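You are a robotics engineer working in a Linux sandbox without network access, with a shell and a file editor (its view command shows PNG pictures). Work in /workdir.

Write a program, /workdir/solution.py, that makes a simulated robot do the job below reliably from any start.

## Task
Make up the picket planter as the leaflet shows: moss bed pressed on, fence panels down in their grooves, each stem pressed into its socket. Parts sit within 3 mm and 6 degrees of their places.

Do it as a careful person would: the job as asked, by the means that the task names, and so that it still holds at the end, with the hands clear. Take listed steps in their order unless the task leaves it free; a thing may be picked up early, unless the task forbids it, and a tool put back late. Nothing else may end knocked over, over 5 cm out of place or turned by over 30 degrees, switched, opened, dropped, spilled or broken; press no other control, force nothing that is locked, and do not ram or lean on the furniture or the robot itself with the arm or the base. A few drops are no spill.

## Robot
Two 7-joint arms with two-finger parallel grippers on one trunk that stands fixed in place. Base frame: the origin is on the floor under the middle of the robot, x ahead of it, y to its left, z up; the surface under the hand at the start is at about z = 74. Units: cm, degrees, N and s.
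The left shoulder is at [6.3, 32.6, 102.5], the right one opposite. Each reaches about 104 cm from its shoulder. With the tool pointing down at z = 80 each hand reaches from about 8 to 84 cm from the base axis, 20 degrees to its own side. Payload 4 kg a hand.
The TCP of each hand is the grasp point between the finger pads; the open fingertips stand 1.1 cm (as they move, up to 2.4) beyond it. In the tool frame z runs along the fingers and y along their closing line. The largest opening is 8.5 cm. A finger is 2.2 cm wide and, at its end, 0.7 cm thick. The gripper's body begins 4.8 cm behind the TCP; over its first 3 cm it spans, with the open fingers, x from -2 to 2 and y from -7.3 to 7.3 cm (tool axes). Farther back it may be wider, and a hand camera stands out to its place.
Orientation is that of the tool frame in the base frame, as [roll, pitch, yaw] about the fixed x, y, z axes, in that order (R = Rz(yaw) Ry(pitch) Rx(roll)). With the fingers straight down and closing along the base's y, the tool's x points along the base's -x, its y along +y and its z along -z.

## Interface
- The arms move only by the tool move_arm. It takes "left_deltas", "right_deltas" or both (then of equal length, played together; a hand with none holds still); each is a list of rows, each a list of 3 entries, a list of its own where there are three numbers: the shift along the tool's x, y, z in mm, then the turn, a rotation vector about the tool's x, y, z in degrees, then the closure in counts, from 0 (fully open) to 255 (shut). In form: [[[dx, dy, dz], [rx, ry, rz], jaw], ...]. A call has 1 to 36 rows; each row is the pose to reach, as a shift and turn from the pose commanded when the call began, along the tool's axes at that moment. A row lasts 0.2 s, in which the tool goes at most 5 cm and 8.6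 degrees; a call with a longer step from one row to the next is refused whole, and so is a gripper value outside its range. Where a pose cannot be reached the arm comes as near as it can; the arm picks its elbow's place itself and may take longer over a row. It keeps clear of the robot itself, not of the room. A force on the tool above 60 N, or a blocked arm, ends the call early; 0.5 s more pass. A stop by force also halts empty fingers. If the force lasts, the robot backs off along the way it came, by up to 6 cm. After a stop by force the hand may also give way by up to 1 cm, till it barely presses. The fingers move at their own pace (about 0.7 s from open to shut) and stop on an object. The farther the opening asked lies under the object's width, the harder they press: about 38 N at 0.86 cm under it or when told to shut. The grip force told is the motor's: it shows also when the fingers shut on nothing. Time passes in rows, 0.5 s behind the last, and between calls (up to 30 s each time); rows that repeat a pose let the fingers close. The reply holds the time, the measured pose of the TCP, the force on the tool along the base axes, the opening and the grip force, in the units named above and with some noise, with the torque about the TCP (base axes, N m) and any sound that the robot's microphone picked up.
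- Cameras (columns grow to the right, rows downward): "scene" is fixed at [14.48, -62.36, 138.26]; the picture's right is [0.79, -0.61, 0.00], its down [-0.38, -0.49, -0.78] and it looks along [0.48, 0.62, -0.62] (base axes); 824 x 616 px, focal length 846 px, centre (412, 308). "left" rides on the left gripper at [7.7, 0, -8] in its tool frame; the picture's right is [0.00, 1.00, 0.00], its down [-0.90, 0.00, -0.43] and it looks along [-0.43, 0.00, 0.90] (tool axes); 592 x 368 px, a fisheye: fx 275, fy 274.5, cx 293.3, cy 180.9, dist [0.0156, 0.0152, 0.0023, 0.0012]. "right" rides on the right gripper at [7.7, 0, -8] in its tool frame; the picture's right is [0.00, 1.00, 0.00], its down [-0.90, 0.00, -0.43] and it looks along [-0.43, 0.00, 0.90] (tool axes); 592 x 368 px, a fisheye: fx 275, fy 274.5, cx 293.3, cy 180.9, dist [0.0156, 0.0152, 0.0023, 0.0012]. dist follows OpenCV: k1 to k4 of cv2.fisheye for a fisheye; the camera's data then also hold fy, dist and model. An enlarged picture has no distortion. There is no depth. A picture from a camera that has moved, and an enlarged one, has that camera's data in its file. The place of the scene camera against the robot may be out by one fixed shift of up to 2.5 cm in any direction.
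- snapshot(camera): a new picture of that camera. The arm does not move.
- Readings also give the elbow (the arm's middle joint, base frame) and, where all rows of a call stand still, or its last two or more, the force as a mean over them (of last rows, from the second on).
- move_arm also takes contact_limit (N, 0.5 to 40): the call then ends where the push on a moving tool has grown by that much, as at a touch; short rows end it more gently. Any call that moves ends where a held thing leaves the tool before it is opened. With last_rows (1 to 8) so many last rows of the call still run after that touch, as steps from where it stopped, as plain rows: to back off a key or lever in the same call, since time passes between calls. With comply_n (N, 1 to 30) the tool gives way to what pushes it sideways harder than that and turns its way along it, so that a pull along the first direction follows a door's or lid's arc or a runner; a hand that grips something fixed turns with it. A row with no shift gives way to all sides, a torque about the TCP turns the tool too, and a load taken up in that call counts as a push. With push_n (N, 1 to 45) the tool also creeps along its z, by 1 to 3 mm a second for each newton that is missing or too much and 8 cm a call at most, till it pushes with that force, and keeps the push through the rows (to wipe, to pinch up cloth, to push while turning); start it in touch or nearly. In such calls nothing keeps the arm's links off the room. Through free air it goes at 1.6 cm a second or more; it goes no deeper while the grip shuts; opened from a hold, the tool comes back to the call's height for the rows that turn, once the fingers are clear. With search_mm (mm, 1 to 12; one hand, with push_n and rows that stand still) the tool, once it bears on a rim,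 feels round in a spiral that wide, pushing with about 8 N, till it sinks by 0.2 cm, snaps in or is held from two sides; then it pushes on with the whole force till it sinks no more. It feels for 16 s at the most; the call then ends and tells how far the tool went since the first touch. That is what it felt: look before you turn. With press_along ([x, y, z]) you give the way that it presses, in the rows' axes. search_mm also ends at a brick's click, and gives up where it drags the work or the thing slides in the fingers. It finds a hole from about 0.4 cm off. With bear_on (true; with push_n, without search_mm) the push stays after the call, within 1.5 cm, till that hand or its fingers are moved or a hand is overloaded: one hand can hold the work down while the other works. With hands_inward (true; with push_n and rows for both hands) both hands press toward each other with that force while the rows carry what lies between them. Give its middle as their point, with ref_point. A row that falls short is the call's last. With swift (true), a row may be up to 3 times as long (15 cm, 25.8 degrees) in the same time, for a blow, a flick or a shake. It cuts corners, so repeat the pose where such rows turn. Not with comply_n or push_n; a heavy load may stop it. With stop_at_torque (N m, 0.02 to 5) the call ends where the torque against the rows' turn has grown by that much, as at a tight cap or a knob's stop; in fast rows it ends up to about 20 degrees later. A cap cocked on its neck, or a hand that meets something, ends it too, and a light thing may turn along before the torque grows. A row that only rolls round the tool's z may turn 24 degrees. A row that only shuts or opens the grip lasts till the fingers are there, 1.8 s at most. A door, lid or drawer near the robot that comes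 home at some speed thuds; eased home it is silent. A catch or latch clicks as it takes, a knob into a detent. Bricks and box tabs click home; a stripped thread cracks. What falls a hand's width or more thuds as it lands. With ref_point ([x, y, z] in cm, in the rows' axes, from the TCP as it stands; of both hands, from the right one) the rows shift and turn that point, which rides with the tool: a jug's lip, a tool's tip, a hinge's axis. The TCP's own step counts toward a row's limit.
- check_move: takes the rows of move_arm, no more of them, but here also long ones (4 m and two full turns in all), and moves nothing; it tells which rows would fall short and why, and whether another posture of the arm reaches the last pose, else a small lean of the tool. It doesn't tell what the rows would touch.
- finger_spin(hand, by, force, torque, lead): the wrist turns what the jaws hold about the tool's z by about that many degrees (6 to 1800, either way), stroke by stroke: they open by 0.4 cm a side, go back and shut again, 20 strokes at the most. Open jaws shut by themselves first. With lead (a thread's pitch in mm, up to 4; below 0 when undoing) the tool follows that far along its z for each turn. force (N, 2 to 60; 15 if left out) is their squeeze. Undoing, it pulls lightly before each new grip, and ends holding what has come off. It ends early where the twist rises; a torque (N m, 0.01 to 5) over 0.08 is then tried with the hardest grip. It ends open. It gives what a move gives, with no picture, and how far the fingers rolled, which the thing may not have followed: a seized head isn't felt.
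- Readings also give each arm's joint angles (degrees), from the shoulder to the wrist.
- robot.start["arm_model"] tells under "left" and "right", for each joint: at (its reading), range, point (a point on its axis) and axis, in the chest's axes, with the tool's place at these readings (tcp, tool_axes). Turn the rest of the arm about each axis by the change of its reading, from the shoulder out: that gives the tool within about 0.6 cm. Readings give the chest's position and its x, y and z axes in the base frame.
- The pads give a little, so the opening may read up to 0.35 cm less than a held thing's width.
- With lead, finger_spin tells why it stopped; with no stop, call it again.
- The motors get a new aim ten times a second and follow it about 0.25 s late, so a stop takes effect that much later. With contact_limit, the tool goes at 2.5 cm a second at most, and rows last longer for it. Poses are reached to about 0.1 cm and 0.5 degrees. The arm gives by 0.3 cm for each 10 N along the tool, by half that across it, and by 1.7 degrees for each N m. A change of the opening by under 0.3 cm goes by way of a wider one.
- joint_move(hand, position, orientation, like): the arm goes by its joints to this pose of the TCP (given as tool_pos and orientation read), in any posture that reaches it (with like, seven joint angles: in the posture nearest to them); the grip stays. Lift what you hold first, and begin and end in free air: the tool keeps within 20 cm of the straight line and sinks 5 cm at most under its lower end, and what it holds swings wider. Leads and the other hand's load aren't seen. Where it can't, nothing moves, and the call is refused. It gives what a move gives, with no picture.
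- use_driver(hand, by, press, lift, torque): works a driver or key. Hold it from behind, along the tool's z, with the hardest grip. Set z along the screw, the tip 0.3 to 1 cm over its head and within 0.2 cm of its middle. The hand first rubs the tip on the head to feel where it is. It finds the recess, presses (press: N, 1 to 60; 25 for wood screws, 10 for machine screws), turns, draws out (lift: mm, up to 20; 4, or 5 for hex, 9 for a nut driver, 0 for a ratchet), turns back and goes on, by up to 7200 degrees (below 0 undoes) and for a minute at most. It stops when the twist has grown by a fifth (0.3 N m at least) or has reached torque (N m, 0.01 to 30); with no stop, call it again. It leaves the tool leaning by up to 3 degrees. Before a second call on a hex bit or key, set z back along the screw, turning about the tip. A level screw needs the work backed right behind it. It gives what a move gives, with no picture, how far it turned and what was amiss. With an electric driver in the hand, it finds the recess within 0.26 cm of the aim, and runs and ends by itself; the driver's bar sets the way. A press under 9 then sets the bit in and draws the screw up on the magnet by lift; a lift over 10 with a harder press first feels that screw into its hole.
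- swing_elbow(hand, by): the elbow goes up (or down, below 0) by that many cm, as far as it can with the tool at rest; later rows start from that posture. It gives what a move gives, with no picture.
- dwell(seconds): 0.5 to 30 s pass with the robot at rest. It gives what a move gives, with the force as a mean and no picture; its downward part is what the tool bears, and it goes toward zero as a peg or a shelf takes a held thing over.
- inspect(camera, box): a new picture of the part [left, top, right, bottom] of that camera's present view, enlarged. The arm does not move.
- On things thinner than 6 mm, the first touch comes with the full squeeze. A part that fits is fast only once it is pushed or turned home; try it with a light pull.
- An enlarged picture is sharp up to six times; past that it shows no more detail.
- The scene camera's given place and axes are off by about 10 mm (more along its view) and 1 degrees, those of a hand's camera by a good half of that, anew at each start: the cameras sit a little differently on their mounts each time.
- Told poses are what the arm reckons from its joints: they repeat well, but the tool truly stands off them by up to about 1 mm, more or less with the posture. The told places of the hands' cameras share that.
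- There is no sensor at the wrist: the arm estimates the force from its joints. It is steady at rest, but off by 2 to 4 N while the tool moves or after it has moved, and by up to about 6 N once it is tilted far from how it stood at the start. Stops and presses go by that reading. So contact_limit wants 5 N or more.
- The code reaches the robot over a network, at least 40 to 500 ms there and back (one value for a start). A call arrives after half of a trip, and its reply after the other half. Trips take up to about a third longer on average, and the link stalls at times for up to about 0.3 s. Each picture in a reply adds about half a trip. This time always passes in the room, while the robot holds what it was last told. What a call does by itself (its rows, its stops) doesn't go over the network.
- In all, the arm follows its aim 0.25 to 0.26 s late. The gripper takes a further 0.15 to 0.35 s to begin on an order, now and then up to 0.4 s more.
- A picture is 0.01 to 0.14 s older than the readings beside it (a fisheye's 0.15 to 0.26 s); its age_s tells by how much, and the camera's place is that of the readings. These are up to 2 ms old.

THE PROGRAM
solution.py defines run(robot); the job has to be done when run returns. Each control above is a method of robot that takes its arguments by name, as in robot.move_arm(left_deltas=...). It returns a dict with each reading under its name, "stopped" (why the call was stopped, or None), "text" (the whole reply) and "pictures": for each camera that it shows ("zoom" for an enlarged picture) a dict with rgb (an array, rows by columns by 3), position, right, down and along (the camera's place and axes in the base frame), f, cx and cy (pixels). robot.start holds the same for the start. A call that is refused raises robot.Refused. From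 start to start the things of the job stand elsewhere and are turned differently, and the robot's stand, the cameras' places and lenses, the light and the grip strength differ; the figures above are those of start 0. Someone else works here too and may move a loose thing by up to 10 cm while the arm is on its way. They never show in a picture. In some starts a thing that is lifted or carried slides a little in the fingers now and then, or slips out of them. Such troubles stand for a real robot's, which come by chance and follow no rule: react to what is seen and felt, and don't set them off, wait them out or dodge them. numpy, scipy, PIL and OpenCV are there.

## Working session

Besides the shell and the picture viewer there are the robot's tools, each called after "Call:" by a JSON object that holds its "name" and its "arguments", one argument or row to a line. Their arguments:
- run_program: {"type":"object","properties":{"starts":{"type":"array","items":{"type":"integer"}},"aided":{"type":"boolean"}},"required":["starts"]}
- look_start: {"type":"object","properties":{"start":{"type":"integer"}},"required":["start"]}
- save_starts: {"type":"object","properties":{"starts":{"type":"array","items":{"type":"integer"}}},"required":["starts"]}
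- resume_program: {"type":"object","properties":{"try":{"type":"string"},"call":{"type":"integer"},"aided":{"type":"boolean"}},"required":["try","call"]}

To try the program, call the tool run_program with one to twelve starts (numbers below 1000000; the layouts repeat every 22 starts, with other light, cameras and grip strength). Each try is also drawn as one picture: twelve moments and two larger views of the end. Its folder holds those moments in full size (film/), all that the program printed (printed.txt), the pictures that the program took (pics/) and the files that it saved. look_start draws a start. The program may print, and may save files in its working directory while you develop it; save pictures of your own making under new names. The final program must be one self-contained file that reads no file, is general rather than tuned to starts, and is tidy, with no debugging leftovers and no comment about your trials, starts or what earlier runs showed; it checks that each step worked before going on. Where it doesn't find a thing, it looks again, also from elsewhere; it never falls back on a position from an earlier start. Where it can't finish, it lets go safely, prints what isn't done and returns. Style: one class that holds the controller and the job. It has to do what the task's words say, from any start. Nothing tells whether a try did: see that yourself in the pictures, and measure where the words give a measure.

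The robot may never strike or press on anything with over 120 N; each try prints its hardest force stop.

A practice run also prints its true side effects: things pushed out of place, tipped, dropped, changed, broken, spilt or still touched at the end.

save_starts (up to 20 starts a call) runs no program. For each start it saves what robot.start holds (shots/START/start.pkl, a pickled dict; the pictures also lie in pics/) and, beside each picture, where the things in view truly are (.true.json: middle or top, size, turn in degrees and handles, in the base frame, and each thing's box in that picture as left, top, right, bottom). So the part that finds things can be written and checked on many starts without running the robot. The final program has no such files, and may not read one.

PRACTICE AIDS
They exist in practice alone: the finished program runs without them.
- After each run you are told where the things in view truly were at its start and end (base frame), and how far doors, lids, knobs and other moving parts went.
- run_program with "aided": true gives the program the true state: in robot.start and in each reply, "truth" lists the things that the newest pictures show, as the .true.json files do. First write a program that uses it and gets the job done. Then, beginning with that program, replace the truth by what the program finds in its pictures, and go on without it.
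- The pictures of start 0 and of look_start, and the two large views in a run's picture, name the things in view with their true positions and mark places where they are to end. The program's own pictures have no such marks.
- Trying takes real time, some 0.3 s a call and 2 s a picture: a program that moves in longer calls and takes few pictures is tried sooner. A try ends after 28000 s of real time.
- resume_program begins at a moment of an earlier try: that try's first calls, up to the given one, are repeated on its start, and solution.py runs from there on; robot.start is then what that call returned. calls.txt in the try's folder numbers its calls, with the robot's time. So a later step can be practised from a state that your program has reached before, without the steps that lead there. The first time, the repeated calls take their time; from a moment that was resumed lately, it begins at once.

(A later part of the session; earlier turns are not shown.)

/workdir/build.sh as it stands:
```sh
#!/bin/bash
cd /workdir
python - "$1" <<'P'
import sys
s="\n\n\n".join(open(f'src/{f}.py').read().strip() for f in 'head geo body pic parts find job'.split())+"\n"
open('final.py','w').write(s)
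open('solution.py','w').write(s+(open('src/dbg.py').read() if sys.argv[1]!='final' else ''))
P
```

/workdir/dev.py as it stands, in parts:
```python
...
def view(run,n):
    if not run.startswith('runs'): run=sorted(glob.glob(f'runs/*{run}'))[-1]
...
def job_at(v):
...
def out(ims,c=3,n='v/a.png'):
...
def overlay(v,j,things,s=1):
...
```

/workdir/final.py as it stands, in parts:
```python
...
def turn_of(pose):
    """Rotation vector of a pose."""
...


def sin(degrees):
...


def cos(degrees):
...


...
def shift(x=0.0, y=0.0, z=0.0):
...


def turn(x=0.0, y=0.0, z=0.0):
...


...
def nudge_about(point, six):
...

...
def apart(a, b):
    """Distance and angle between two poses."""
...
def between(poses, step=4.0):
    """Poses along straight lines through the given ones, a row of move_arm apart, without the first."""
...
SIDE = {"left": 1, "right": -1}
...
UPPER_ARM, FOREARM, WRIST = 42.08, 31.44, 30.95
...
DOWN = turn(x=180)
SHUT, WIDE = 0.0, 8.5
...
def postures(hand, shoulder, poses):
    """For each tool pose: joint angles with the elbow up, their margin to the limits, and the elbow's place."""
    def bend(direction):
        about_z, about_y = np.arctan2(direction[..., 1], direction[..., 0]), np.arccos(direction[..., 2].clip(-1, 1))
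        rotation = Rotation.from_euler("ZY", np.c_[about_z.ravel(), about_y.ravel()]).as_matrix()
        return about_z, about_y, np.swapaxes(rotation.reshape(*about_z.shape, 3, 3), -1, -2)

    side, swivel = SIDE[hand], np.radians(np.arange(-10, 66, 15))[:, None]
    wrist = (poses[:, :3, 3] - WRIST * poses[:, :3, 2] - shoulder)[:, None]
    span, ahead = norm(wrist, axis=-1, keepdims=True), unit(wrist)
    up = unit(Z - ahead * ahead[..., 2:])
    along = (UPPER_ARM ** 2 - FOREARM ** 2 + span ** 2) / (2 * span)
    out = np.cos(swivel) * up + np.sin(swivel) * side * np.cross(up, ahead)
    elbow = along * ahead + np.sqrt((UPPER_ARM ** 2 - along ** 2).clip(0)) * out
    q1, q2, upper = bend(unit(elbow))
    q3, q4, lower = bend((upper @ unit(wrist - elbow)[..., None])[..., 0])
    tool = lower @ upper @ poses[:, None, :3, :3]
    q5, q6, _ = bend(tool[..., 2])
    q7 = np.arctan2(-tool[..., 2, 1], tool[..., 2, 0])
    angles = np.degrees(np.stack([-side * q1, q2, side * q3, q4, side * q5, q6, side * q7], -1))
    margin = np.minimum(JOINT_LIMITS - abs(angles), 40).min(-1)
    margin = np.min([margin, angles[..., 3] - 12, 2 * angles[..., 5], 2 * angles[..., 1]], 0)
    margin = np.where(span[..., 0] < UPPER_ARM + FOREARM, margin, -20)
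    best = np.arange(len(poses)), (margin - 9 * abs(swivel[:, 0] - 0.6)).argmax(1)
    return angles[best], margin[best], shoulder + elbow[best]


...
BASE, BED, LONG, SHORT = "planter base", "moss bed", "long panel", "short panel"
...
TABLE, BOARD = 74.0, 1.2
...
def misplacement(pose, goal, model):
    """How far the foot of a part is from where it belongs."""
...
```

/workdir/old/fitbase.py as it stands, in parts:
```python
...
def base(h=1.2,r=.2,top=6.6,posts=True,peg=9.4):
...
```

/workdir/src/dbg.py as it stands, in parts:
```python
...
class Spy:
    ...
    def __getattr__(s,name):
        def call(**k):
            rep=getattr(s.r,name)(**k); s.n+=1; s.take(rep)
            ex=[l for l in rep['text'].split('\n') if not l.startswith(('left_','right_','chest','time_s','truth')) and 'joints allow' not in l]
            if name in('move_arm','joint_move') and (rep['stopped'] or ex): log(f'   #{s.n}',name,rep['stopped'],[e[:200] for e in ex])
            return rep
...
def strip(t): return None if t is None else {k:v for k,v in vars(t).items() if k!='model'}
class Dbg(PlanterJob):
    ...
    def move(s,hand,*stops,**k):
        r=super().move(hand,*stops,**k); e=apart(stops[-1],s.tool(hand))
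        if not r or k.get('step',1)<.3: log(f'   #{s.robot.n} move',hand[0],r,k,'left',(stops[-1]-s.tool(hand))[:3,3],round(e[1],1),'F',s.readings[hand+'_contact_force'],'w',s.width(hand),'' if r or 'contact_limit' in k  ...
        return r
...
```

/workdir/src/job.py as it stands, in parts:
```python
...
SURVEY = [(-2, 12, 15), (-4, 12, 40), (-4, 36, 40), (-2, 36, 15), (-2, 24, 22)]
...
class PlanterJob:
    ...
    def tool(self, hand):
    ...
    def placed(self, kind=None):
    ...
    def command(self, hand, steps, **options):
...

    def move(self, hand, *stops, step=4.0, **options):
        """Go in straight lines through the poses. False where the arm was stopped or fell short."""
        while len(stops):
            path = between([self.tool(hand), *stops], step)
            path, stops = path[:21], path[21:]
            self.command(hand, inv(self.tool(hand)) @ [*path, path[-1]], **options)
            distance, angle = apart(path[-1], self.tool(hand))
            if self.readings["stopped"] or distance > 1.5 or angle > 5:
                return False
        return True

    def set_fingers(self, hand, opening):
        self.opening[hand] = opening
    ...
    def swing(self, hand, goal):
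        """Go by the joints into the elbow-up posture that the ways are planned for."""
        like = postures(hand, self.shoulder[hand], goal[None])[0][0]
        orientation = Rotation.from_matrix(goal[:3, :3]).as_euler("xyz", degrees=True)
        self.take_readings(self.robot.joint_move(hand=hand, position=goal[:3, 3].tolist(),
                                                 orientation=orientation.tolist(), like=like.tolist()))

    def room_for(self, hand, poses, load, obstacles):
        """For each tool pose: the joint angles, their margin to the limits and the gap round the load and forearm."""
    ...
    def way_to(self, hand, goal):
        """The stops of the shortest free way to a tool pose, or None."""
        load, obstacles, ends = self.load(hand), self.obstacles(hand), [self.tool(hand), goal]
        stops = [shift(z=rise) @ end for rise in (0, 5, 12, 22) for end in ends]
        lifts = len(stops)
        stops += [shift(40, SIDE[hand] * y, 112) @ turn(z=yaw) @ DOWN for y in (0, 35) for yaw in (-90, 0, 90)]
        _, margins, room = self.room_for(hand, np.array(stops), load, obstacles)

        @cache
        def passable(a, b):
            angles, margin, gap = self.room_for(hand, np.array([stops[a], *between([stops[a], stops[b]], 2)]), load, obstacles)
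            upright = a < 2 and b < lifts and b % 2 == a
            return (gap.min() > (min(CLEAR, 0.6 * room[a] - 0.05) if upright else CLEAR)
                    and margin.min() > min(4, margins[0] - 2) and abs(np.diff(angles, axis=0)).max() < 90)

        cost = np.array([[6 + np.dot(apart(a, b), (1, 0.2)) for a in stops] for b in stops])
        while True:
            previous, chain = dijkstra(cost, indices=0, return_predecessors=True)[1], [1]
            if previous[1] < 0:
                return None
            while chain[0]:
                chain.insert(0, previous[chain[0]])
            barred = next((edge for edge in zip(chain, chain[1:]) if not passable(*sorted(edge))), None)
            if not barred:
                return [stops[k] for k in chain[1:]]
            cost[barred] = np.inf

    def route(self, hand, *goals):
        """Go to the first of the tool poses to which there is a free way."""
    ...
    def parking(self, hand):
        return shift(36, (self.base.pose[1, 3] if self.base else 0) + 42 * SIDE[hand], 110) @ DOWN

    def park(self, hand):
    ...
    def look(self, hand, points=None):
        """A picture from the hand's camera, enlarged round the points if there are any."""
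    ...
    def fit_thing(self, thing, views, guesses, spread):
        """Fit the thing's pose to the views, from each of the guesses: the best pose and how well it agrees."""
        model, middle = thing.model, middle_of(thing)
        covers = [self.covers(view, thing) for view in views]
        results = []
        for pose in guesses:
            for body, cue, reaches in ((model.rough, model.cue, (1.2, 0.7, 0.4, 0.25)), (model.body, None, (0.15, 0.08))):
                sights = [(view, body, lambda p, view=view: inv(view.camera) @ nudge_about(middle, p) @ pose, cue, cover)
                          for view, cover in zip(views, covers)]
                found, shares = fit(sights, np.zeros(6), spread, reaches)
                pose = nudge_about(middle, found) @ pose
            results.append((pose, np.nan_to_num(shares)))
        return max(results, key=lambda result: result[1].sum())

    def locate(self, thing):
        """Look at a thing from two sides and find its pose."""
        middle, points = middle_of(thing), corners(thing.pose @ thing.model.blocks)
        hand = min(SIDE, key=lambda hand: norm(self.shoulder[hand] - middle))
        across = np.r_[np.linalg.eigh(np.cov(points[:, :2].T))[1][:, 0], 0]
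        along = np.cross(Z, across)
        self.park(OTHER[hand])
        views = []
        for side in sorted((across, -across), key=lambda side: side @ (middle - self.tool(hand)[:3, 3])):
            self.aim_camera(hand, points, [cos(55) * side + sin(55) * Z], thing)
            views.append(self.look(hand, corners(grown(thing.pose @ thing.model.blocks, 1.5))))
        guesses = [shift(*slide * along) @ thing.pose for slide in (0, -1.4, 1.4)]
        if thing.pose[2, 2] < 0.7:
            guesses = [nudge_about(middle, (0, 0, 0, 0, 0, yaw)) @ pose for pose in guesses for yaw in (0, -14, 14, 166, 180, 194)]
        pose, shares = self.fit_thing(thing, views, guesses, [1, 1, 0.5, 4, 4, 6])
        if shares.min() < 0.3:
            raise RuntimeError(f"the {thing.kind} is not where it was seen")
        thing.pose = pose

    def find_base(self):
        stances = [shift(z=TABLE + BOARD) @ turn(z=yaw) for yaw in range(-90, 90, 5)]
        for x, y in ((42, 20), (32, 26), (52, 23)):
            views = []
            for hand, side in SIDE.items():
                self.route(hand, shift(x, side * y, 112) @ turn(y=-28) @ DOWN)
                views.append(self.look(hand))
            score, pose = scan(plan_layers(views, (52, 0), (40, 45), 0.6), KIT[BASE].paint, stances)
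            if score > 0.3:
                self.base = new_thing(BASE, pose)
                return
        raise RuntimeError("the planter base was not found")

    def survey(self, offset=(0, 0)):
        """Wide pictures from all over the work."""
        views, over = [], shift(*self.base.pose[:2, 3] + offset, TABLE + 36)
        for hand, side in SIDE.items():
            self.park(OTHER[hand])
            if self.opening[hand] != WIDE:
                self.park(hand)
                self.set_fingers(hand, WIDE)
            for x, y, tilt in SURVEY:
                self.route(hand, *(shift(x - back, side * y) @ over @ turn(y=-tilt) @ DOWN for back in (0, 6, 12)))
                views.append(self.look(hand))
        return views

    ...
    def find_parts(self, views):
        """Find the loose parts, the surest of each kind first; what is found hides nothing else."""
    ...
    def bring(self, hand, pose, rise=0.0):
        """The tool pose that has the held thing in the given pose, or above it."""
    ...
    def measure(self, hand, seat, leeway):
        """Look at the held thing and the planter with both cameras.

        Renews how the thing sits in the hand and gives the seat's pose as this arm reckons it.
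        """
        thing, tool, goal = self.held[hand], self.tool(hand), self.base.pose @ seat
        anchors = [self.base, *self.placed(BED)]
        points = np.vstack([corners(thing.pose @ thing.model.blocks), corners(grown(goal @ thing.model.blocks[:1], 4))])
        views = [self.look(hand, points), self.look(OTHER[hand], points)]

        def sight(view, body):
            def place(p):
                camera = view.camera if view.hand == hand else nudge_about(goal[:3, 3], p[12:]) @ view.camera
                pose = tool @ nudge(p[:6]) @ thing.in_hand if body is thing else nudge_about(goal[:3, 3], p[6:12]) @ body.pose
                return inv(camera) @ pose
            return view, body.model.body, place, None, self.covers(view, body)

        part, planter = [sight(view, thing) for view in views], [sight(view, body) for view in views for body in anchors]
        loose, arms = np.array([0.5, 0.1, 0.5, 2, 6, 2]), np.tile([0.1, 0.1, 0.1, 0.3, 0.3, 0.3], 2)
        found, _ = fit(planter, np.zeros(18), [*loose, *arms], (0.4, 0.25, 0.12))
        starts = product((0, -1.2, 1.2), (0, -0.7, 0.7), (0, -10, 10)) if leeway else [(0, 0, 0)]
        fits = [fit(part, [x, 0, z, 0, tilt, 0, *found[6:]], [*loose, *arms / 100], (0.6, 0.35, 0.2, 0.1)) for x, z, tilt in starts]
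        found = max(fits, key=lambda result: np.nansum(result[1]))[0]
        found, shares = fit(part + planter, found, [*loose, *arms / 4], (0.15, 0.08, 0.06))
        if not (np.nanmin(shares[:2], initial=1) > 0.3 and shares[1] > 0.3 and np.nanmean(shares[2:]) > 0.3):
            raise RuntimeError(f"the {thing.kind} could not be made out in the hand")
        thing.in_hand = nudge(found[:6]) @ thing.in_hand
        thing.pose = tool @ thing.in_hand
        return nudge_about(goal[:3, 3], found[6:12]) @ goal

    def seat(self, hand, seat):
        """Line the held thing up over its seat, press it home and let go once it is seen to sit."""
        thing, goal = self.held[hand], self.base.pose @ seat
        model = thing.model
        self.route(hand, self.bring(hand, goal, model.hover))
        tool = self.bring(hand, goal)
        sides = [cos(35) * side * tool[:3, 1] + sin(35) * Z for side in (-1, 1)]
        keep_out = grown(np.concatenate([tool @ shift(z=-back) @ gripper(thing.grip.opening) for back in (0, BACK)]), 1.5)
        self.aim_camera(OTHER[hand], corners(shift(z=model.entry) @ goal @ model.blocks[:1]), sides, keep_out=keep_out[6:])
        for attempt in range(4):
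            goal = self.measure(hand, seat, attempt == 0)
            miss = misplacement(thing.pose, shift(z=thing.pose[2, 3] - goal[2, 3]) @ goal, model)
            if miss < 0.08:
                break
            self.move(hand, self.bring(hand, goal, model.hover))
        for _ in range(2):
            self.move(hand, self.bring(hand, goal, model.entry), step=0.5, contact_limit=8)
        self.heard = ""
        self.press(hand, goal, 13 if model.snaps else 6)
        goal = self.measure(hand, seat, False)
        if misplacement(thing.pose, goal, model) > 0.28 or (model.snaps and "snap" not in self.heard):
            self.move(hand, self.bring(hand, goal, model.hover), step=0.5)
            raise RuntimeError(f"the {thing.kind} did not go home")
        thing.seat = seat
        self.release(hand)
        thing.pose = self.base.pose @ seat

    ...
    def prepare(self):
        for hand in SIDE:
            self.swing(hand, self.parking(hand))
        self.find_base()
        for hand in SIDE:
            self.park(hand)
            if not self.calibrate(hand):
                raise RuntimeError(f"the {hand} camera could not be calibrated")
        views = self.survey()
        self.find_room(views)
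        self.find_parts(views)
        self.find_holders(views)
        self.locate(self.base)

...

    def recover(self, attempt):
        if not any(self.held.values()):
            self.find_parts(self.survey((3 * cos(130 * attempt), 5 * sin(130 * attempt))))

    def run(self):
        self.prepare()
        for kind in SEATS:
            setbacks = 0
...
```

View /workdir/v/a.png

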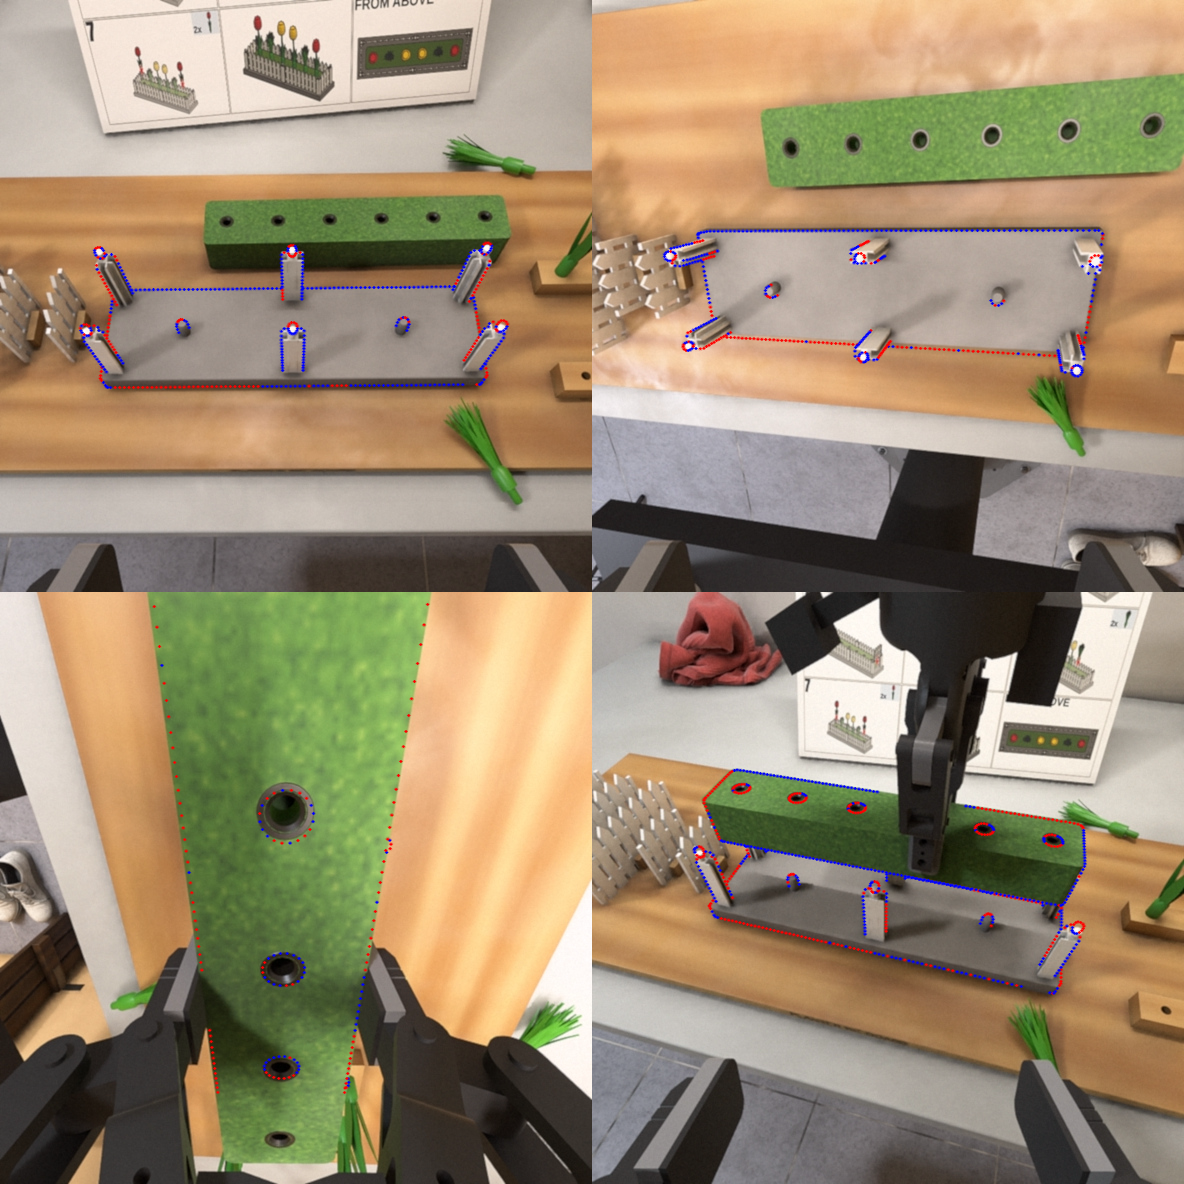

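```bash
cd /workdir && cat > t.py <<'E'
from dev import *
r='012_start0'
for n in (22,24,26,28,30,32,34,36,38):
    v=view(r,n); j=job_at(v); h=v.hand; R=j.readings
    print(n,R['time_s'],R[h+'_tool_pos'],R[h+'_orientation'],R[h+'_contact_force'],R[h+'_joint angles'],(v.lens[:3,3]).round(3),[t['centre'] for t in v.state['truth'] if t['name'] in('moss bed','planter base')])
E
python t.py; sed -n 55,80p runs/012_start0/calls.txt | tr '\n' ';'
```

```text
22 121.0 [51.81, -3.58, 86.95] [-177.7, 0.2, 90.1] [-1.4, 0.4, 0.0] [2.6, 60.1, -66.9, 76.1, 52.6, 79.0, 22.0] [ 0.02  0.01 -0.01] [[51.8, 0.0, 85.4], [52.0, 0.0, 79.0]]
24 123.2 [51.92, -3.46, 86.94] [-178.2, 0.6, 90.1] [0.0, 0.3, 0.2] [3.0, 60.0, -66.6, 76.0, 52.9, 78.9, 21.7] [-0.04  0.07 -0.06] [[51.9, 0.0, 85.4], [52.0, 0.0, 79.0]]
26 124.7 [52.01, -3.54, 86.93] [-178.0, -0.1, 90.1] [-1.0, 1.6, 0.6] [2.4, 60.0, -66.9, 76.4, 52.7, 78.4, 22.0] [-0.06  0.06 -0.04] [[51.9, 0.0, 85.5], [52.0, 0.0, 79.0]]
28 126.1 [52.07, -3.48, 86.81] [-177.8, 0.3, 90.1] [-0.6, 0.3, 0.9] [2.8, 60.3, -66.6, 75.6, 52.6, 79.0, 22.2] [-0.02  0.08 -0.04] [[52.0, 0.0, 85.3], [52.0, 0.0, 79.0]]
30 138.7 [52.06, -3.48, 79.99] [-179.3, -0.1, 90.1] [-0.9, -2.6, 5.9] [2.9, 64.5, -62.9, 81.3, 58.0, 70.2, 18.1] [-0.03  0.09 -0.04] [[52.0, 0.0, 78.5], [52.0, 0.0, 79.0]]
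32 145.9 [51.99, -3.49, 86.9] [-177.1, 0.1, 90.0] [-1.1, 0.9, 0.7] [2.8, 60.3, -66.6, 75.2, 51.9, 79.3, 22.7] [-0.03  0.1  -0.03] [[51.9, 0.0, 85.4], [51.8, 0.0, 79.0]]
34 148.1 [52.03, -3.42, 87.08] [-178.0, -0.1, 90.0] [0.0, 0.8, 0.8] [2.6, 59.8, -66.6, 76.0, 52.3, 78.5, 22.2] [-0.04  0.08 -0.05] [[52.0, 0.1, 85.6], [51.8, 0.0, 79.0]]
36 149.6 [51.97, -3.5, 86.87] [-178.0, -0.1, 90.0] [-0.5, 0.8, 0.6] [2.5, 59.9, -66.5, 76.4, 52.4, 78.1, 22.0] [-0.03  0.06 -0.02] [[51.9, 0.0, 85.4], [51.8, 0.0, 79.0]]
38 160.9 [51.93, -3.49, 80.0] [-179.0, 0.0, 90.1] [-5.9, -1.6, 4.3] [3.0, 64.5, -62.8, 81.1, 57.6, 70.4, 18.3] [-0.05  0.1  -0.03] [[51.9, 0.0, 78.5], [51.8, 0.0, 79.0]]
55 108.6 s move_arm;56 110.4 s move_arm;57 112.8 s move_arm;58 121.0 s move_arm;59 121.1 s inspect;60 121.3 s inspect;61 123.2 s move_arm;62 123.3 s inspect;63 123.5 s inspect;64 124.7 s move_arm;65 124.8 s inspect;66 124.9 s inspect;67 126.1 s move_arm;68 126.2 s inspect;69 126.4 s inspect;70 127.6 s move_arm;71 130.6 s move_arm;72 131.6 s move_arm;73 133.4 s move_arm;74 137.6 s move_arm;75 138.7 s move_arm;76 138.8 s inspect;77 138.9 s inspect;78 142.8 s move_arm;79 144.6 s move_arm;80 145.9 s move_arm;
```

```bash
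cd /workdir && cat > t.py <<'E'
from dev import *
r='012_start0'
for n in range(1,43):
    v=view(r,n); j=job_at(v); h=v.hand; R=j.readings
    print(n,h[0],R['time_s'],(v.lens[:3,3]).round(2),turn_of(v.lens) if v.dist is not None else '',end=' | ')
    if n%3==0: print()
E
python t.py; cat runs/012_start0/pics/*zoom.json | head -c 600
```

```text
1 l 21.4 [-0.    0.06  0.01] [0.09 0.04 0.02] | 2 r 23.6 [ 0.06  0.01 -0.08] [ 0.1  -0.02 -0.09] | 3 l 29.9 [-0.01  0.04  0.03]  | 
4 l 33.9 [-0.01  0.04  0.03]  | 5 r 40.1 [ 0.05  0.09 -0.05]  | 6 r 44.1 [ 0.05  0.09 -0.05]  | 
7 l 47.1 [-0.04  0.07  0.05] [ 0.09  0.06 -0.02] | 8 l 48.9 [-0.03  0.05  0.01] [ 0.02 -0.03 -0.09] | 9 l 51.6 [0.   0.06 0.03] [ 0.07  0.01 -0.  ] | 
10 l 53.4 [-0.04  0.06  0.01] [ 0.07  0.08 -0.04] | 11 l 55.0 [-0.    0.04  0.02] [ 0.02  0.1  -0.02] | 12 r 60.0 [ 0.07  0.07 -0.06] [ 0.03 -0.02 -0.  ] | 
13 r 61.8 [ 0.03  0.03 -0.05] [ 0.11 -0.01 -0.09] | 14 r 64.5 [ 0.01  0.02 -0.03] [ 0.06  0.05 -0.04] | 15 r 66.3 [ 0.04  0.06 -0.06] [ 0.08  0.02 -0.03] | 
16 r 68.1 [ 0.06  0.04 -0.05] [ 0.02 -0.01 -0.04] | 17 r 85.3 [ 0.05 -0.01 -0.09]  | 18 r 88.7 [ 0.04  0.09 -0.06]  | 
19 r 92.3 [ 0.03 -0.01 -0.1 ]  | 20 r 95.9 [0.01 0.11 0.  ]  | 21 r 101.5 [-0.02  0.07 -0.02]  | 
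22 r 121.0 [ 0.02  0.   -0.01]  | 23 l 121.0 [-0.11 -0.15  0.15]  | 24 r 123.2 [-0.04  0.07 -0.06]  | 
25 l 123.2 [-0.02  0.03  0.01]  | 26 r 124.7 [-0.06  0.06 -0.04]  | 27 l 124.7 [-0.02  0.03  0.01]  | 
28 r 126.1 [-0.02  0.08 -0.04]  | 29 l 126.1 [-0.02  0.03  0.01]  | 30 r 138.7 [-0.03  0.09 -0.04]  | 
31 l 138.7 [-0.02  0.03  0.01]  | 32 r 145.9 [-0.03  0.1  -0.03]  | 33 l 145.9 [-0.04  0.06 -0.03]  | 
34 r 148.1 [-0.04  0.08 -0.05]  | 35 l 148.1 [-0.04  0.06 -0.02]  | 36 r 149.6 [-0.03  0.06 -0.02]  | 
37 l 149.6 [-0.05  0.06 -0.02]  | 38 r 160.9 [-0.05  0.1  -0.03]  | 39 l 160.9 [-0.04  0.06 -0.03]  | 
40 l 176.9 [-0.01  0.05  0.02]  | 41 l 180.1 [0.05 0.12 0.11]  | 42 l 184.7 [0.02 0.09 0.02]  | 
{"position": [43.67, 42.0, 117.92], "right": [-0.0013, -1.0, 0.0028], "down": [-0.9028, 0.0023, 0.4301], "along": [-0.4301, -0.0019, -0.9028], "f": 1679.1, "cx": 297.7, "cy": -116.9, "age_s": 0.19}{"position": [43.67, 42.0, 117.92], "right": [-0.0013, -1.0, 0.0028], "down": [-0.9027, 0.0023, 0.4301], "along": [-0.4301, -0.0019, -0.9027], "f": 409.8, "cx": 296.6, "cy": 152.3, "age_s": 0.186}{"position": [43.6, -42.05, 118.17], "right": [0.004, -1.0, 0.0013], "down": [-0.9058, -0.0031, 0.4237], "along": [-0.4237, -0.003, -0.9059], "f": 1679.1, "cx": 297.7, "cy": -116.9, "age_s": 0.225}{"position
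```

```bash
cd /workdir && cat > ed.py <<'E'
def sub(f,a,b,n=1):
    f=f'/workdir/src/{f}.py'; s=open(f).read(); assert s.count(a)>=1,(f,a); assert n==0 or s.count(a)==n,(f,a,s.count(a)); open(f,'w').write(s.replace(a,b))
def meth(name,new,f='job'):
    """replace a method/function by name"""
    import re
    f=f'/workdir/src/{f}.py'; s=open(f).read()
    m=re.search(r'^( *)def '+name+r'\(.*?(?=^\1(?:def |# ---)|^\S(?<![)\]])|\Z)',s[:],re.S|re.M) if False else None
    L=s.split('\n'); i=next(k for k,l in enumerate(L) if l.lstrip().startswith(f'def {name}(') and len(l)-len(l.lstrip()) in(0,4) and (f.endswith('job.py') and l.startswith('    ') or not f.endswith('job.py') and not l.startswith(' ')))
    ind=len(L[i])-len(L[i].lstrip()); k=i+1
    while k<len(L) and (not L[k].strip() or len(L[k])-len(L[k].lstrip())>ind): k+=1
    while not L[k-1].strip(): k-=1
    L[i:k]=new.strip('\n').split('\n') if new.strip() else []
    open(f,'w').write('\n'.join(L))
E
python - <<'E'
from ed import *
sub('body','''    margin = np.min([margin, angles[..., 3] - 12, 2 * angles[..., 5], 2 * angles[..., 1]], 0)
''','''    lean = np.degrees(np.arccos(ahead[..., 2]) - np.arccos((along[..., 0] / UPPER_ARM).clip(-1, 1)))
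    margin = np.minimum(np.min([margin, angles[..., 3] - 12, 2 * angles[..., 5]], 0), 2 * lean)
''')
sub('body','''their margin to the limits, and the elbow's place."""''','''their margin to limits and dead points, and the elbow's place."""''')
meth('move','''
    def move(self, hand, *stops, step=4.0, **options):
        """Go in straight lines through the poses and come to rest. False where the arm was stopped or fell short."""
        while len(stops):
            path = between([self.tool(hand), *stops], step)
            path, stops = path[:21], path[21:]
            self.command(hand, inv(self.tool(hand)) @ [*path, *[path[-1]] * 4], **options)
            distance, angle = apart(path[-1], self.tool(hand))
            if self.readings["stopped"] or distance > 1.5 or angle > 5:
                return False
        return True
''')
sub('job','''orientation=orientation.tolist(), like=like.tolist()))
''','''orientation=orientation.tolist(), like=like.tolist()))
        self.command(hand, [np.eye(4)] * 2)
''')
sub('job','shift(40, SIDE[hand] * y, 112) @ turn(z=yaw) @ DOWN for y in (0, 35)','shift(48, SIDE[hand] * y, 110) @ turn(z=yaw) @ DOWN for y in (0, 35)')
sub('job','return shift(36, (self','return shift(50, (self')
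sub('job','''                self.route(hand, shift(x, side * y, 112) @ turn(y=-28) @ DOWN)
''','''                self.swing(hand, shift(x, side * y, 112) @ turn(y=-28) @ DOWN)
''')
meth('survey','''
    def survey(self, offset=(0, 0)):
        """Wide pictures from all over the work."""
        views, over = [], shift(*self.base.pose[:2, 3] + offset, TABLE + 36)
        for hand, side in SIDE.items():
            self.set_fingers(hand, WIDE)
            for x, y, tilt in SURVEY:
                self.swing(hand, shift(x, side * y) @ over @ turn(y=-tilt) @ DOWN)
                views.append(self.look(hand))
            self.swing(hand, self.parking(hand))
        return views
''')
sub('job','''            self.park(hand)
            if not self.calibrate''','''            self.swing(hand, self.parking(hand))
            if not self.calibrate''')
sub('job','''        pose, shares = self.fit_thing(thing, views, guesses, [1, 1, 0.5, 4, 4, 6])
''','''        level = thing.pose[2, 2] > 0.999
        pose, shares = self.fit_thing(thing, views, guesses, [1, 1, 0.5, *[0.002 if level else 4] * 2, 6])
''')
sub('job','(model.rough, model.cue, (1.2, 0.7, 0.4, 0.25)), (model.body, None, (0.15, 0.08))','(model.rough, model.cue, (1.2, 0.7, 0.4, 0.25)), (model.body, None, (0.25, 0.15, 0.08))')
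sub('job','''[*loose, *arms / 4], (0.15, 0.08, 0.06))''','''[*loose, *arms / 2], (0.25, 0.15, 0.1, 0.06))''')
sub('job','''np.tile([0.1, 0.1, 0.1, 0.3, 0.3, 0.3], 2)''','''np.array([0.15, 0.15, 0.1, 0.02, 0.02, 0.4, 0.1, 0.1, 0.1, 0.2, 0.2, 0.2])''')
sub('job','''        Renews how the thing sits in the hand and gives the seat's pose as this arm reckons it.
''','''        Renews how the thing sits in the hand and where the planter stands; gives the seat's pose.
''')
sub('job','''        return nudge_about(goal[:3, 3], found[6:12]) @ goal
''','''        for body in (self.base, *self.placed()):
            body.pose = nudge_about(goal[:3, 3], found[6:12] * (1, 1, 1, 0, 0, 1)) @ body.pose
        return self.base.pose @ seat
''')
sub('job','''        for attempt in range(4):
            goal = self.measure(hand, seat, attempt == 0)
            miss = misplacement(thing.pose, shift(z=thing.pose[2, 3] - goal[2, 3]) @ goal, model)
            if miss < 0.08:
                break
            self.move(hand, self.bring(hand, goal, model.hover))
        for _ in range(2):
            self.move(hand, self.bring(hand, goal, model.entry), step=0.5, contact_limit=8)
''','''        for attempt in range(3):
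            goal = self.measure(hand, seat, attempt == 0)
            miss = misplacement(thing.pose, shift(z=model.hover) @ goal, model)
            self.move(hand, self.bring(hand, goal, model.hover))
            if miss < 0.4:
                break
        for _ in range(5):
            self.move(hand, self.bring(hand, goal, model.entry), step=0.5, contact_limit=8)
            if misplacement(thing.pose, shift(z=thing.pose[2, 3] - goal[2, 3]) @ goal, model) < 0.07:
                break
''')
meth('recover','''
    def recover(self, attempt):
        for hand in SIDE:
            self.park(hand)
        if not any(self.held.values()):
            self.find_parts(self.survey((3 * cos(130 * attempt), 5 * sin(130 * attempt))))
''')
sub('dbg',"if not r or k.get('step',1)<.3:","if not r or k.get('step',1)<.6:")
E
./build.sh
```

```text
(no output)
```

Call:
{"name": "run_program", "arguments": {
  "starts": [0],
  "aided": true
}}

```text
start 0: the program ran to its end; ended at 455 s after 195 calls; force stops 0; side effects: fence is still touched; picture: runs/013_start0/film.png
truly, at the start (base frame, cm): long fence panel middle [53.0, 40.5, 78.1], turned 0.0 degrees; long fence panel middle [53.0, 36.3, 78.1], turned 0.0 degrees; long fence panel middle [53.0, 32.1, 78.1], turned 0.0 degrees; long fence panel middle [53.0, 27.9, 78.1], turned 0.0 degrees; short fence panel middle [53.0, 23.7, 78.1], turned 0.0 degrees; short fence panel middle [53.0, 19.5, 78.1], turned 0.0 degrees; moss bed middle [62.6, -5.8, 76.9], turned -89.0 degrees; red tulip middle [58.0, -24.5, 81.7], turned -90.0 degrees; grass tuft middle [73.2, -20.3, 75.7], turned 143.0 degrees; yellow tulip middle [58.0, -31.0, 82.3], turned -90.0 degrees; yellow tulip middle [47.5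, -37.5, 82.3], turned -90.0 degrees; grass tuft middle [41.3, -15.5, 76.0], turned 121.0 degrees; red tulip middle [47.5, -31.0, 81.7], turned -90.0 degrees; planter base middle [52.0, 0.0, 79.0], turned -90.0 degrees; planter kit board middle [56.0, 0.0, 75.4], turned -90.0 degrees
truly, at the end (base frame, cm): long fence panel middle [53.0, 40.5, 78.1], turned 0.0 degrees; long fence panel middle [48.4, -7.6, 86.4], turned -90.0 degrees; long fence panel middle [55.6, -7.6, 79.7], turned 90.0 degrees; long fence panel middle [55.6, 7.7, 79.7], turned 90.0 degrees; short fence panel middle [53.0, 23.7, 78.1], turned 0.0 degrees; short fence panel middle [53.0, 19.5, 78.1], turned 0.0 degrees; moss bed middle [52.0, 0.0, 78.5], turned -90.0 degrees; red tulip middle [58.0, -24.5, 81.7], turned -90.0 degrees; grass tuft middle [73.2, -20.3, 75.7], turned 142.0 degrees; yellow tulip middle [58.0, -31.0, 82.3], turned -90.0 degrees; yellow tulip middle [47.5, -37.5, 82.3], turned -90.0 degrees; grass tuft middle [41.3, -15.5, 76.0], turned 121.0 degrees; red tulip middle [47.5, -31.0, 81.7], turned -90.0 degrees; planter base middle [52.0, 0.0, 79.0], turned -90.0 degrees; planter kit board middle [56.0, 0.0, 75.4], turned -90.0 degrees; planter leaflet middle [90.8, 1.0, 87.3], turned -84.0 degrees
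Trying again: the long panel did not go home.
Trying again: the long panel did not go home.
Trying again: the right hand has no free way.
```

```bash
cd /workdir && grep -v "scan\|^     [a-z]" runs/013_start0/log.txt | cut -c1-260
```

```text
calibrate left True [ 0.28 -0.54 -0.05  0.05 -0.13 -0.38] [1. 1.] v 4
calibrate right True [-0.34 -0.33  0.47 -0.88 -0.61  0.11] [1.   0.97] v 6
parts [7, 8, 9, 10, 11, 12, 13, 14, 15, 16] 12.3s
  fit [17, 18] r [0.73 0.79] moved [0.15 0.21] planter base [52.    0.15 78.95] yaw 0.2 tilt 0.0 true d=[-0.   -0.15  0.05] yaw -90.0 tilt 0 0.2s
== moss bed call 66 t=133.0 cpu 17
  fit [19, 20] r [0.99 0.91] moved [0.39 0.87] moss bed [62.64 -5.72 77.  ] yaw 0.9 tilt 0.0 true d=[-0.04 -0.08 -0.1 ] yaw -89.0 tilt 0 0.2s
  plan right merit 73.2 cost 0.8 z [-0.  0. -1.] x [-0.02  1.    0.  ] seat (array([0. , 0. , 1.6]), array([ 0., -0., -1.])) [0. 0. 0.] 0.1s
  fit [21] r [1.] moved [0.11 0.07] moss bed [62.53 -5.75 77.  ] yaw 0.8 tilt 0.0 true d=[ 0.07 -0.05 -0.1 ] yaw -89.0 tilt 0 0.0s
   #75 move r True {'step': 0.2, 'contact_limit': 8} left [-0.01  0.01 -0.04] 0.4 F [-0.6, 1.7, 0.9] w 6.37 
  meas [22, 23] [0.97 0.93 0.36 0.67] grip [ 0.02 -0.11 -0.04 -0.36  0.02  0.1 ] base [-0.03 -0.04  0.03] w [ 0.04  0.06 -0.  ] 1.0s
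       off [-0.1   0.03  6.79] [-0.08 -0.56  0.04] true d=[ 0.05 -0.04 -0.09] yaw -90.0 tilt 0
   #84 move r True {'step': 0.5, 'contact_limit': 8} left [ 0.09  0.04 -0.03] 0.1 F [-0.4, 0.5, 0.4] w 5.0 
   #85 move r True {'step': 0.5, 'contact_limit': 8} left [-0.06  0.01 -0.  ] 0.1 F [0.3, 0.1, 0.1] w 5.0 
   #86 move r True {'step': 0.25, 'contact_limit': 13} left [ 0.02  0.04 -0.03] 0.2 F [-0.5, 0.6, 1.0] w 5.0 
   #87 move_arm stopped in row 15 (right hand): the force on the tool changed by as much as was asked; the commanded pose now lies on the row's line, as far along as the tool got ['heard: snap', "stopped in row 15 (right hand): the force on the tool changed by
   #87 move r False {'step': 0.07, 'contact_limit': 13} left [ 0.06  0.03 -0.75] 0.5 F [-2.7, -0.3, 3.4] w 5.0 
  meas [24, 25] [0.92 0.94 0.79 0.62] grip [0.05 0.03 0.05 1.01 0.01 0.05] base [-0.03  0.04  0.01] w [ 0.01  0.09 -0.05] 0.2s
       off [-0.03 -0.02  0.09] [ 0.03  0.55 -0.04] true d=[ 0.07 -0.12 -0.11] yaw -90.0 tilt 0
== long panel call 94 t=199.9 cpu 20
  fit [26, 27] l [0.69 0.7 ] moved [0.37 0.29] long panel [52.98 32.12 78.34] yaw 0.3 tilt 0.0 true d=[ 0.02 -0.02 -0.24] yaw 0.0 tilt 0 0.3s
  plan left merit 71.0 cost 0.0 z [-0.  0. -1.] x [ 1.    0.01 -0.  ] seat (array([ 3.6, -7.6,  1.6]), array([ 0., -0., -1.])) [0. 0. 0.] 0.1s
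  fit [28] l [0.97] moved [0.01 0.  ] long panel [52.99 32.11 78.34] yaw 0.3 tilt 0.0 true d=[ 0.01 -0.01 -0.24] yaw 0.0 tilt 0 0.0s
   #104 move l True {'step': 0.2, 'contact_limit': 8} left [0.   0.01 0.06] 0.2 F [1.0, -0.3, 1.7] w 1.78 
  meas [29, 30] [0.69 0.87 0.86 0.98 0.84 0.95] grip [ 0.03 -0.11  0.22 -0.8  -0.03 -0.23] base [ 0.01 -0.05  0.09] w [0.01 0.01 0.02] 1.5s
       off [-0.01  0.04  6.46] [ 0.07 -1.    0.07] true d=[-0.   -0.03 -0.06] yaw 90.0 tilt 1
  meas [31, 32] [0.52 0.86 0.81 0.85 0.85 0.96] grip [ 0.02 -0.03 -0.01  0.02  0.03 -0.05] base [-0.03 -0.    0.01] w [-0.02  0.01  0.03] 0.3s
       off [-0.06  0.06  6.89] [0.3  0.12 0.09] true d=[ 0.02 -0.03 -0.01] yaw 90.0 tilt 1
   #116 move l True {'step': 0.5, 'contact_limit': 8} left [-0.    0.02  0.04] 0.1 F [2.9, 0.9, 3.1] w 0.32 
   #117 move l True {'step': 0.25, 'contact_limit': 6} left [ 0.01 -0.02 -0.01] 0.1 F [1.2, -0.5, 2.7] w 0.32 
   #118 move l True {'step': 0.07, 'contact_limit': 6} left [ 0.01 -0.01 -0.04] 0.3 F [1.8, -0.5, 2.6] w 0.32 
  meas [33, 34] [0.77 0.68 0.76 0.9  0.84 0.95] grip [-0.04  0.02  0.18  0.2   0.81 -0.23] base [ 0.01  0.01 -0.  ] w [0.01 0.02 0.02] 0.3s
       off [ 0.02  0.02 -0.23] [ 0.61 -0.08  0.27] true d=[ 0.05 -0.1   0.12] yaw 90.0 tilt 0
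   #121 move l True {'step': 0.5} left [-0.03  0.06  0.05] 0.3 F [2.4, -0.1, 0.5] w 0.32 
!!  RuntimeError('the long panel did not go home') call 121 view 34
== long panel call 123 t=272.1 cpu 24
  meas [35, 36] [0.59 0.85 0.88 0.98 0.84 0.96] grip [ 0.05 -0.02 -0.19 -0.38 -0.89  0.5 ] base [-0.   -0.01  0.  ] w [-0.02 -0.01  0.01] 1.5s
       off [-0.19  0.08  6.89] [-0.68 -0.46 -0.73] true d=[ 0.08 -0.11 -0.01] yaw 89.0 tilt 1
   #130 move l True {'step': 0.5, 'contact_limit': 8} left [-0.03  0.04 -0.02] 0.3 F [1.2, -1.4, 3.3] w 0.32 
   #131 move l True {'step': 0.5, 'contact_limit': 8} left [-0.03  0.04 -0.02] 0.2 F [1.7, -1.0, 2.7] w 0.32 
   #132 move l True {'step': 0.25, 'contact_limit': 6} left [ 0.   -0.04  0.04] 0.3 F [2.8, -0.8, 2.1] w 0.32 
   #133 move l True {'step': 0.07, 'contact_limit': 6} left [-0.02 -0.02 -0.05] 0.4 F [1.8, 0.1, 1.9] w 0.32 
  meas [37, 38] [0.79 0.7  0.74 0.89 0.87 0.95] grip [-0.02  0.02  0.11 -0.13  0.72 -0.3 ] base [0.03 0.   0.01] w [ 0.03 -0.    0.02] 0.3s
       off [-0.01  0.09 -0.16] [0.84 0.2  0.26] true d=[ 0.03 -0.04  0.14] yaw 90.0 tilt 1
   #136 move l True {'step': 0.5} left [0.11 0.01 0.09] 0.7 F [2.0, -0.1, 1.1] w 0.32 
!!  RuntimeError('the long panel did not go home') call 136 view 38
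== long panel call 138 t=317.1 cpu 28
  meas [39, 40] [0.59 0.86 0.86 0.89 0.85 0.96] grip [ 0.05 -0.01 -0.1   0.28 -0.74  0.22] base [-0.03  0.   -0.01] w [-0.    0.01  0.04] 1.2s
       off [-0.11 -0.07  6.94] [-0.7  -0.22 -0.37] true d=[ 0.08 -0.07 -0.06] yaw 90.0 tilt 1
   #145 move l True {'step': 0.5, 'contact_limit': 8} left [-0.09 -0.01 -0.1 ] 0.1 F [0.6, -0.5, 1.1] w 0.32 
   #146 move l True {'step': 0.5, 'contact_limit': 8} left [0.07 0.07 0.02] 0.1 F [1.1, 1.3, 0.9] w 0.32 
   #147 move l True {'step': 0.5, 'contact_limit': 8} left [ 0.01 -0.    0.06] 0.1 F [1.0, 1.0, 0.7] w 0.32 
   #148 move l True {'step': 0.25, 'contact_limit': 6} left [-0.05 -0.05 -0.  ] 0.5 F [2.6, -0.6, 1.8] w 0.32 
   #149 move l True {'step': 0.07, 'contact_limit': 6} left [ 0.02  0.03 -0.06] 0.4 F [2.7, -0.2, 2.0] w 0.32 
  meas [41, 42] [0.87 0.65 0.77 0.88 0.86 0.93] grip [-0.04  0.01  0.14 -0.18  0.72 -0.05] base [0.02 0.   0.01] w [0.01 0.03 0.04] 0.2s
       off [ 0.01  0.01 -0.19] [ 0.72 -0.3  -0.29] true d=[ 0.06 -0.08  0.06] yaw 90.0 tilt 0
== long panel call 155 t=362.9 cpu 32
  fit [43, 44] l [0.65 0.68] moved [0.27 0.12] long panel [52.91 27.99 78.36] yaw 0.1 tilt 0.0 true d=[ 0.09 -0.09 -0.26] yaw 0.0 tilt 0 0.2s
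  plan left merit 71.0 cost 0.0 z [-0.  0. -1.] x [ 1.  0. -0.] seat (array([3.6, 7.6, 1.6]), array([ 0., -0., -1.])) [0. 0. 0.] 0.0s
  fit [45] l [0.97] moved [0.13 0.15] long panel [53.01 27.91 78.36] yaw 0.3 tilt 0.0 true d=[-0.01 -0.01 -0.26] yaw 0.0 tilt 0 0.0s
   #164 move l True {'step': 0.2, 'contact_limit': 8} left [-0.03 -0.    0.01] 0.3 F [1.6, -1.1, 1.9] w 1.78 
  meas [46, 47] [0.7  0.78 0.8  0.94 0.77 0.94] grip [-0.   -0.09  0.2  -0.45  0.07 -0.2 ] base [-0.01 -0.02 -0.04] w [ 0.    0.03 -0.03] 1.4s
       off [-0.08  0.04  6.72] [ 0.17 -0.55  0.25] true d=[ 0.07 -0.01 -0.  ] yaw 90.0 tilt 0
   #172 move l True {'step': 0.5, 'contact_limit': 8} left [-0.03 -0.03 -0.03] 0.4 F [1.1, 0.4, 1.5] w 0.32 
   #173 move l True {'step': 0.5, 'contact_limit': 8} left [ 0.01  0.07 -0.01] 0.4 F [1.9, 0.3, 1.2] w 0.32 
   #174 move l True {'step': 0.5, 'contact_limit': 8} left [-0.03 -0.02  0.02] 0.3 F [1.8, -0.7, 2.0] w 0.32 
   #175 move l True {'step': 0.5, 'contact_limit': 8} left [-0.04 -0.02  0.02] 0.3 F [2.1, -0.8, 2.0] w 0.32 
   #176 move l True {'step': 0.5, 'contact_limit': 8} left [0.05 0.04 0.04] 0.4 F [2.3, -0.6, 2.1] w 0.32 
   #177 move l True {'step': 0.25, 'contact_limit': 6} left [ 0.03 -0.03 -0.08] 0.3 F [1.7, -0.9, 1.4] w 0.32 
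   #178 move l True {'step': 0.07, 'contact_limit': 6} left [-0.   -0.01 -0.08] 0.2 F [1.6, -1.1, 4.7] w 0.32 
  meas [48, 49] [0.74 0.7  0.86 0.92 0.81 0.91] grip [-0.04 -0.04  0.06 -0.18  1.32 -0.13] base [-0.02  0.03  0.01] w [-0.    0.06 -0.01] 0.3s
       off [-0.01  0.08 -0.1 ] [ 1.3  -0.02  0.24] true d=[ 0.09 -0.03 -0.  ] yaw 90.0 tilt 0
== long panel call 183 t=427.2 cpu 35
  fit [50, 51] l [0.72 0.71] moved [0.25 0.09] long panel [52.91 36.39 78.34] yaw -0.1 tilt 0.0 true d=[ 0.09 -0.09 -0.24] yaw 0.0 tilt 0 0.3s
  plan left merit 71.0 cost 0.0 z [-0. -0. -1.] x [ 1. -0. -0.] seat (array([-3.6, -7.6,  1.6]), array([-0.,  0., -1.])) [0. 0. 0.] 0.1s
  fit [52] l [0.95] moved [0.09 0.4 ] long panel [52.96 36.32 78.34] yaw 0.3 tilt 0.0 true d=[ 0.04 -0.02 -0.24] yaw 0.0 tilt 0 0.0s
   #192 move l True {'step': 0.2, 'contact_limit': 8} left [ 0.01  0.01 -0.01] 0.3 F [1.3, 0.6, 1.9] w 1.78 
!!  RuntimeError('the right hand has no free way') call 195 view 52
end calls 195 views 52 t 455.0 cpu 38.797755585
```

```bash
cd /workdir && cat > t.py <<'E'
from dev import *
r='013_start0'
for n in list(range(1,53,4))+[52]:
    v=view(r,n); print(n,v.state['call'],v.state['readings']['time_s'],time.strftime('%X',time.gmtime(os.path.getmtime(f'runs/{r}/views/{n:03d}.pkl'))),end=' | ')
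print()
print(''.join(open(f'runs/{r}/calls.txt').readlines()[:70]).replace('\n','; ').replace('move_arm','m').replace('joint_move','J'))
j=job_at(view(r,28)); t=[t for t in j.things if t.kind==LONG][0]; ims=[overlay(view(r,n),j,[t]) for n in(26,28)]
j=job_at(view(r,33)); t=j.held['left']; ims+=[overlay(view(r,n),j,[j.base,j.things[1],t]) for n in(33,34)]
out(ims,2)
E
python t.py; ls -la --time-style=full-iso runs/013_start0 | head -20
```

```text
1 7 23.8 15:03:13 | 5 23 51.9 15:03:52 | 9 36 71.0 15:04:21 | 13 51 91.8 15:04:53 | 17 64 128.8 15:05:53 | 21 73 147.5 15:06:21 | 25 90 185.1 15:07:43 | 29 110 240.2 15:09:24 | 33 119 256.9 15:10:04 | 37 134 301.9 15:11:49 | 41 150 348.6 15:13:28 | 45 162 374.8 15:14:03 | 49 180 416.2 15:15:18 | 52 190 439.5 15:15:50 | 
1 8.6 s J; 2 9.7 s m; 3 17.6 s J; 4 18.6 s m; 5 22.8 s J; 6 23.8 s m; 7 23.9 s snapshot; 8 28.2 s J; 9 29.2 s m; 10 29.3 s snapshot; 11 33.8 s J; 12 34.8 s m; 13 37.2 s m; 14 38.7 s m; 15 38.8 s inspect; 16 41.1 s m; 17 42.5 s m; 18 42.6 s inspect; 19 47.0 s J; 20 48.0 s m; 21 50.5 s m; 22 51.9 s m; 23 52.0 s inspect; 24 54.4 s m; 25 55.9 s m; 26 56.0 s inspect; 27 57.5 s m; 28 61.1 s J; 29 62.1 s m; 30 62.2 s snapshot; 31 64.6 s J; 32 65.6 s m; 33 65.7 s snapshot; 34 70.0 s J; 35 71.0 s m; 36 71.1 s snapshot; 37 73.8 s J; 38 74.9 s m; 39 75.0 s snapshot; 40 77.0 s J; 41 78.1 s m; 42 78.2 s snapshot; 43 81.3 s J; 44 82.3 s m; 45 83.7 s m; 46 87.4 s J; 47 88.4 s m; 48 88.5 s snapshot; 49 90.8 s J; 50 91.8 s m; 51 92.0 s snapshot; 52 96.2 s J; 53 97.2 s m; 54 97.3 s snapshot; 55 100.1 s J; 56 101.1 s m; 57 101.2 s snapshot; 58 103.3 s J; 59 104.3 s m; 60 104.5 s snapshot; 61 107.6 s J; 62 108.6 s m; 63 128.8 s m; 64 128.9 s inspect; 65 133.0 s m; 66 133.1 s inspect; 67 137.3 s m; 68 137.4 s inspect; 69 141.4 s m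; 70 141.5 s inspect; 
total 1560
drwxr-xr-x  5 agent agent    4096 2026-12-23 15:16:57.876974690 +0000 .
drwxr-xr-x 24 agent agent    4096 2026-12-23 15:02:42.000938590 +0000 ..
-rw-r--r--  1 agent agent    3927 1970-01-01 00:00:00.000000000 +0000 calls.txt
drwxr-xr-x  2 agent agent    4096 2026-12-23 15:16:57.852974689 +0000 film
-rw-r--r--  1 agent agent 1489099 1970-01-01 00:00:00.000000000 +0000 film.png
-rw-r--r--  1 agent agent   10482 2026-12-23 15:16:15.992972923 +0000 log.txt
drwxr-xr-x  2 agent agent    4096 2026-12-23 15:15:50.644415763 +0000 pics
-rw-r--r--  1 agent agent     138 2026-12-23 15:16:15.992972923 +0000 printed.txt
-rw-r--r--  1 agent agent   63619 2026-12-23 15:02:42.008008147 +0000 solution.py
drwxr-xr-x  2 agent agent    4096 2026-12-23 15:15:50.660971855 +0000 views
```

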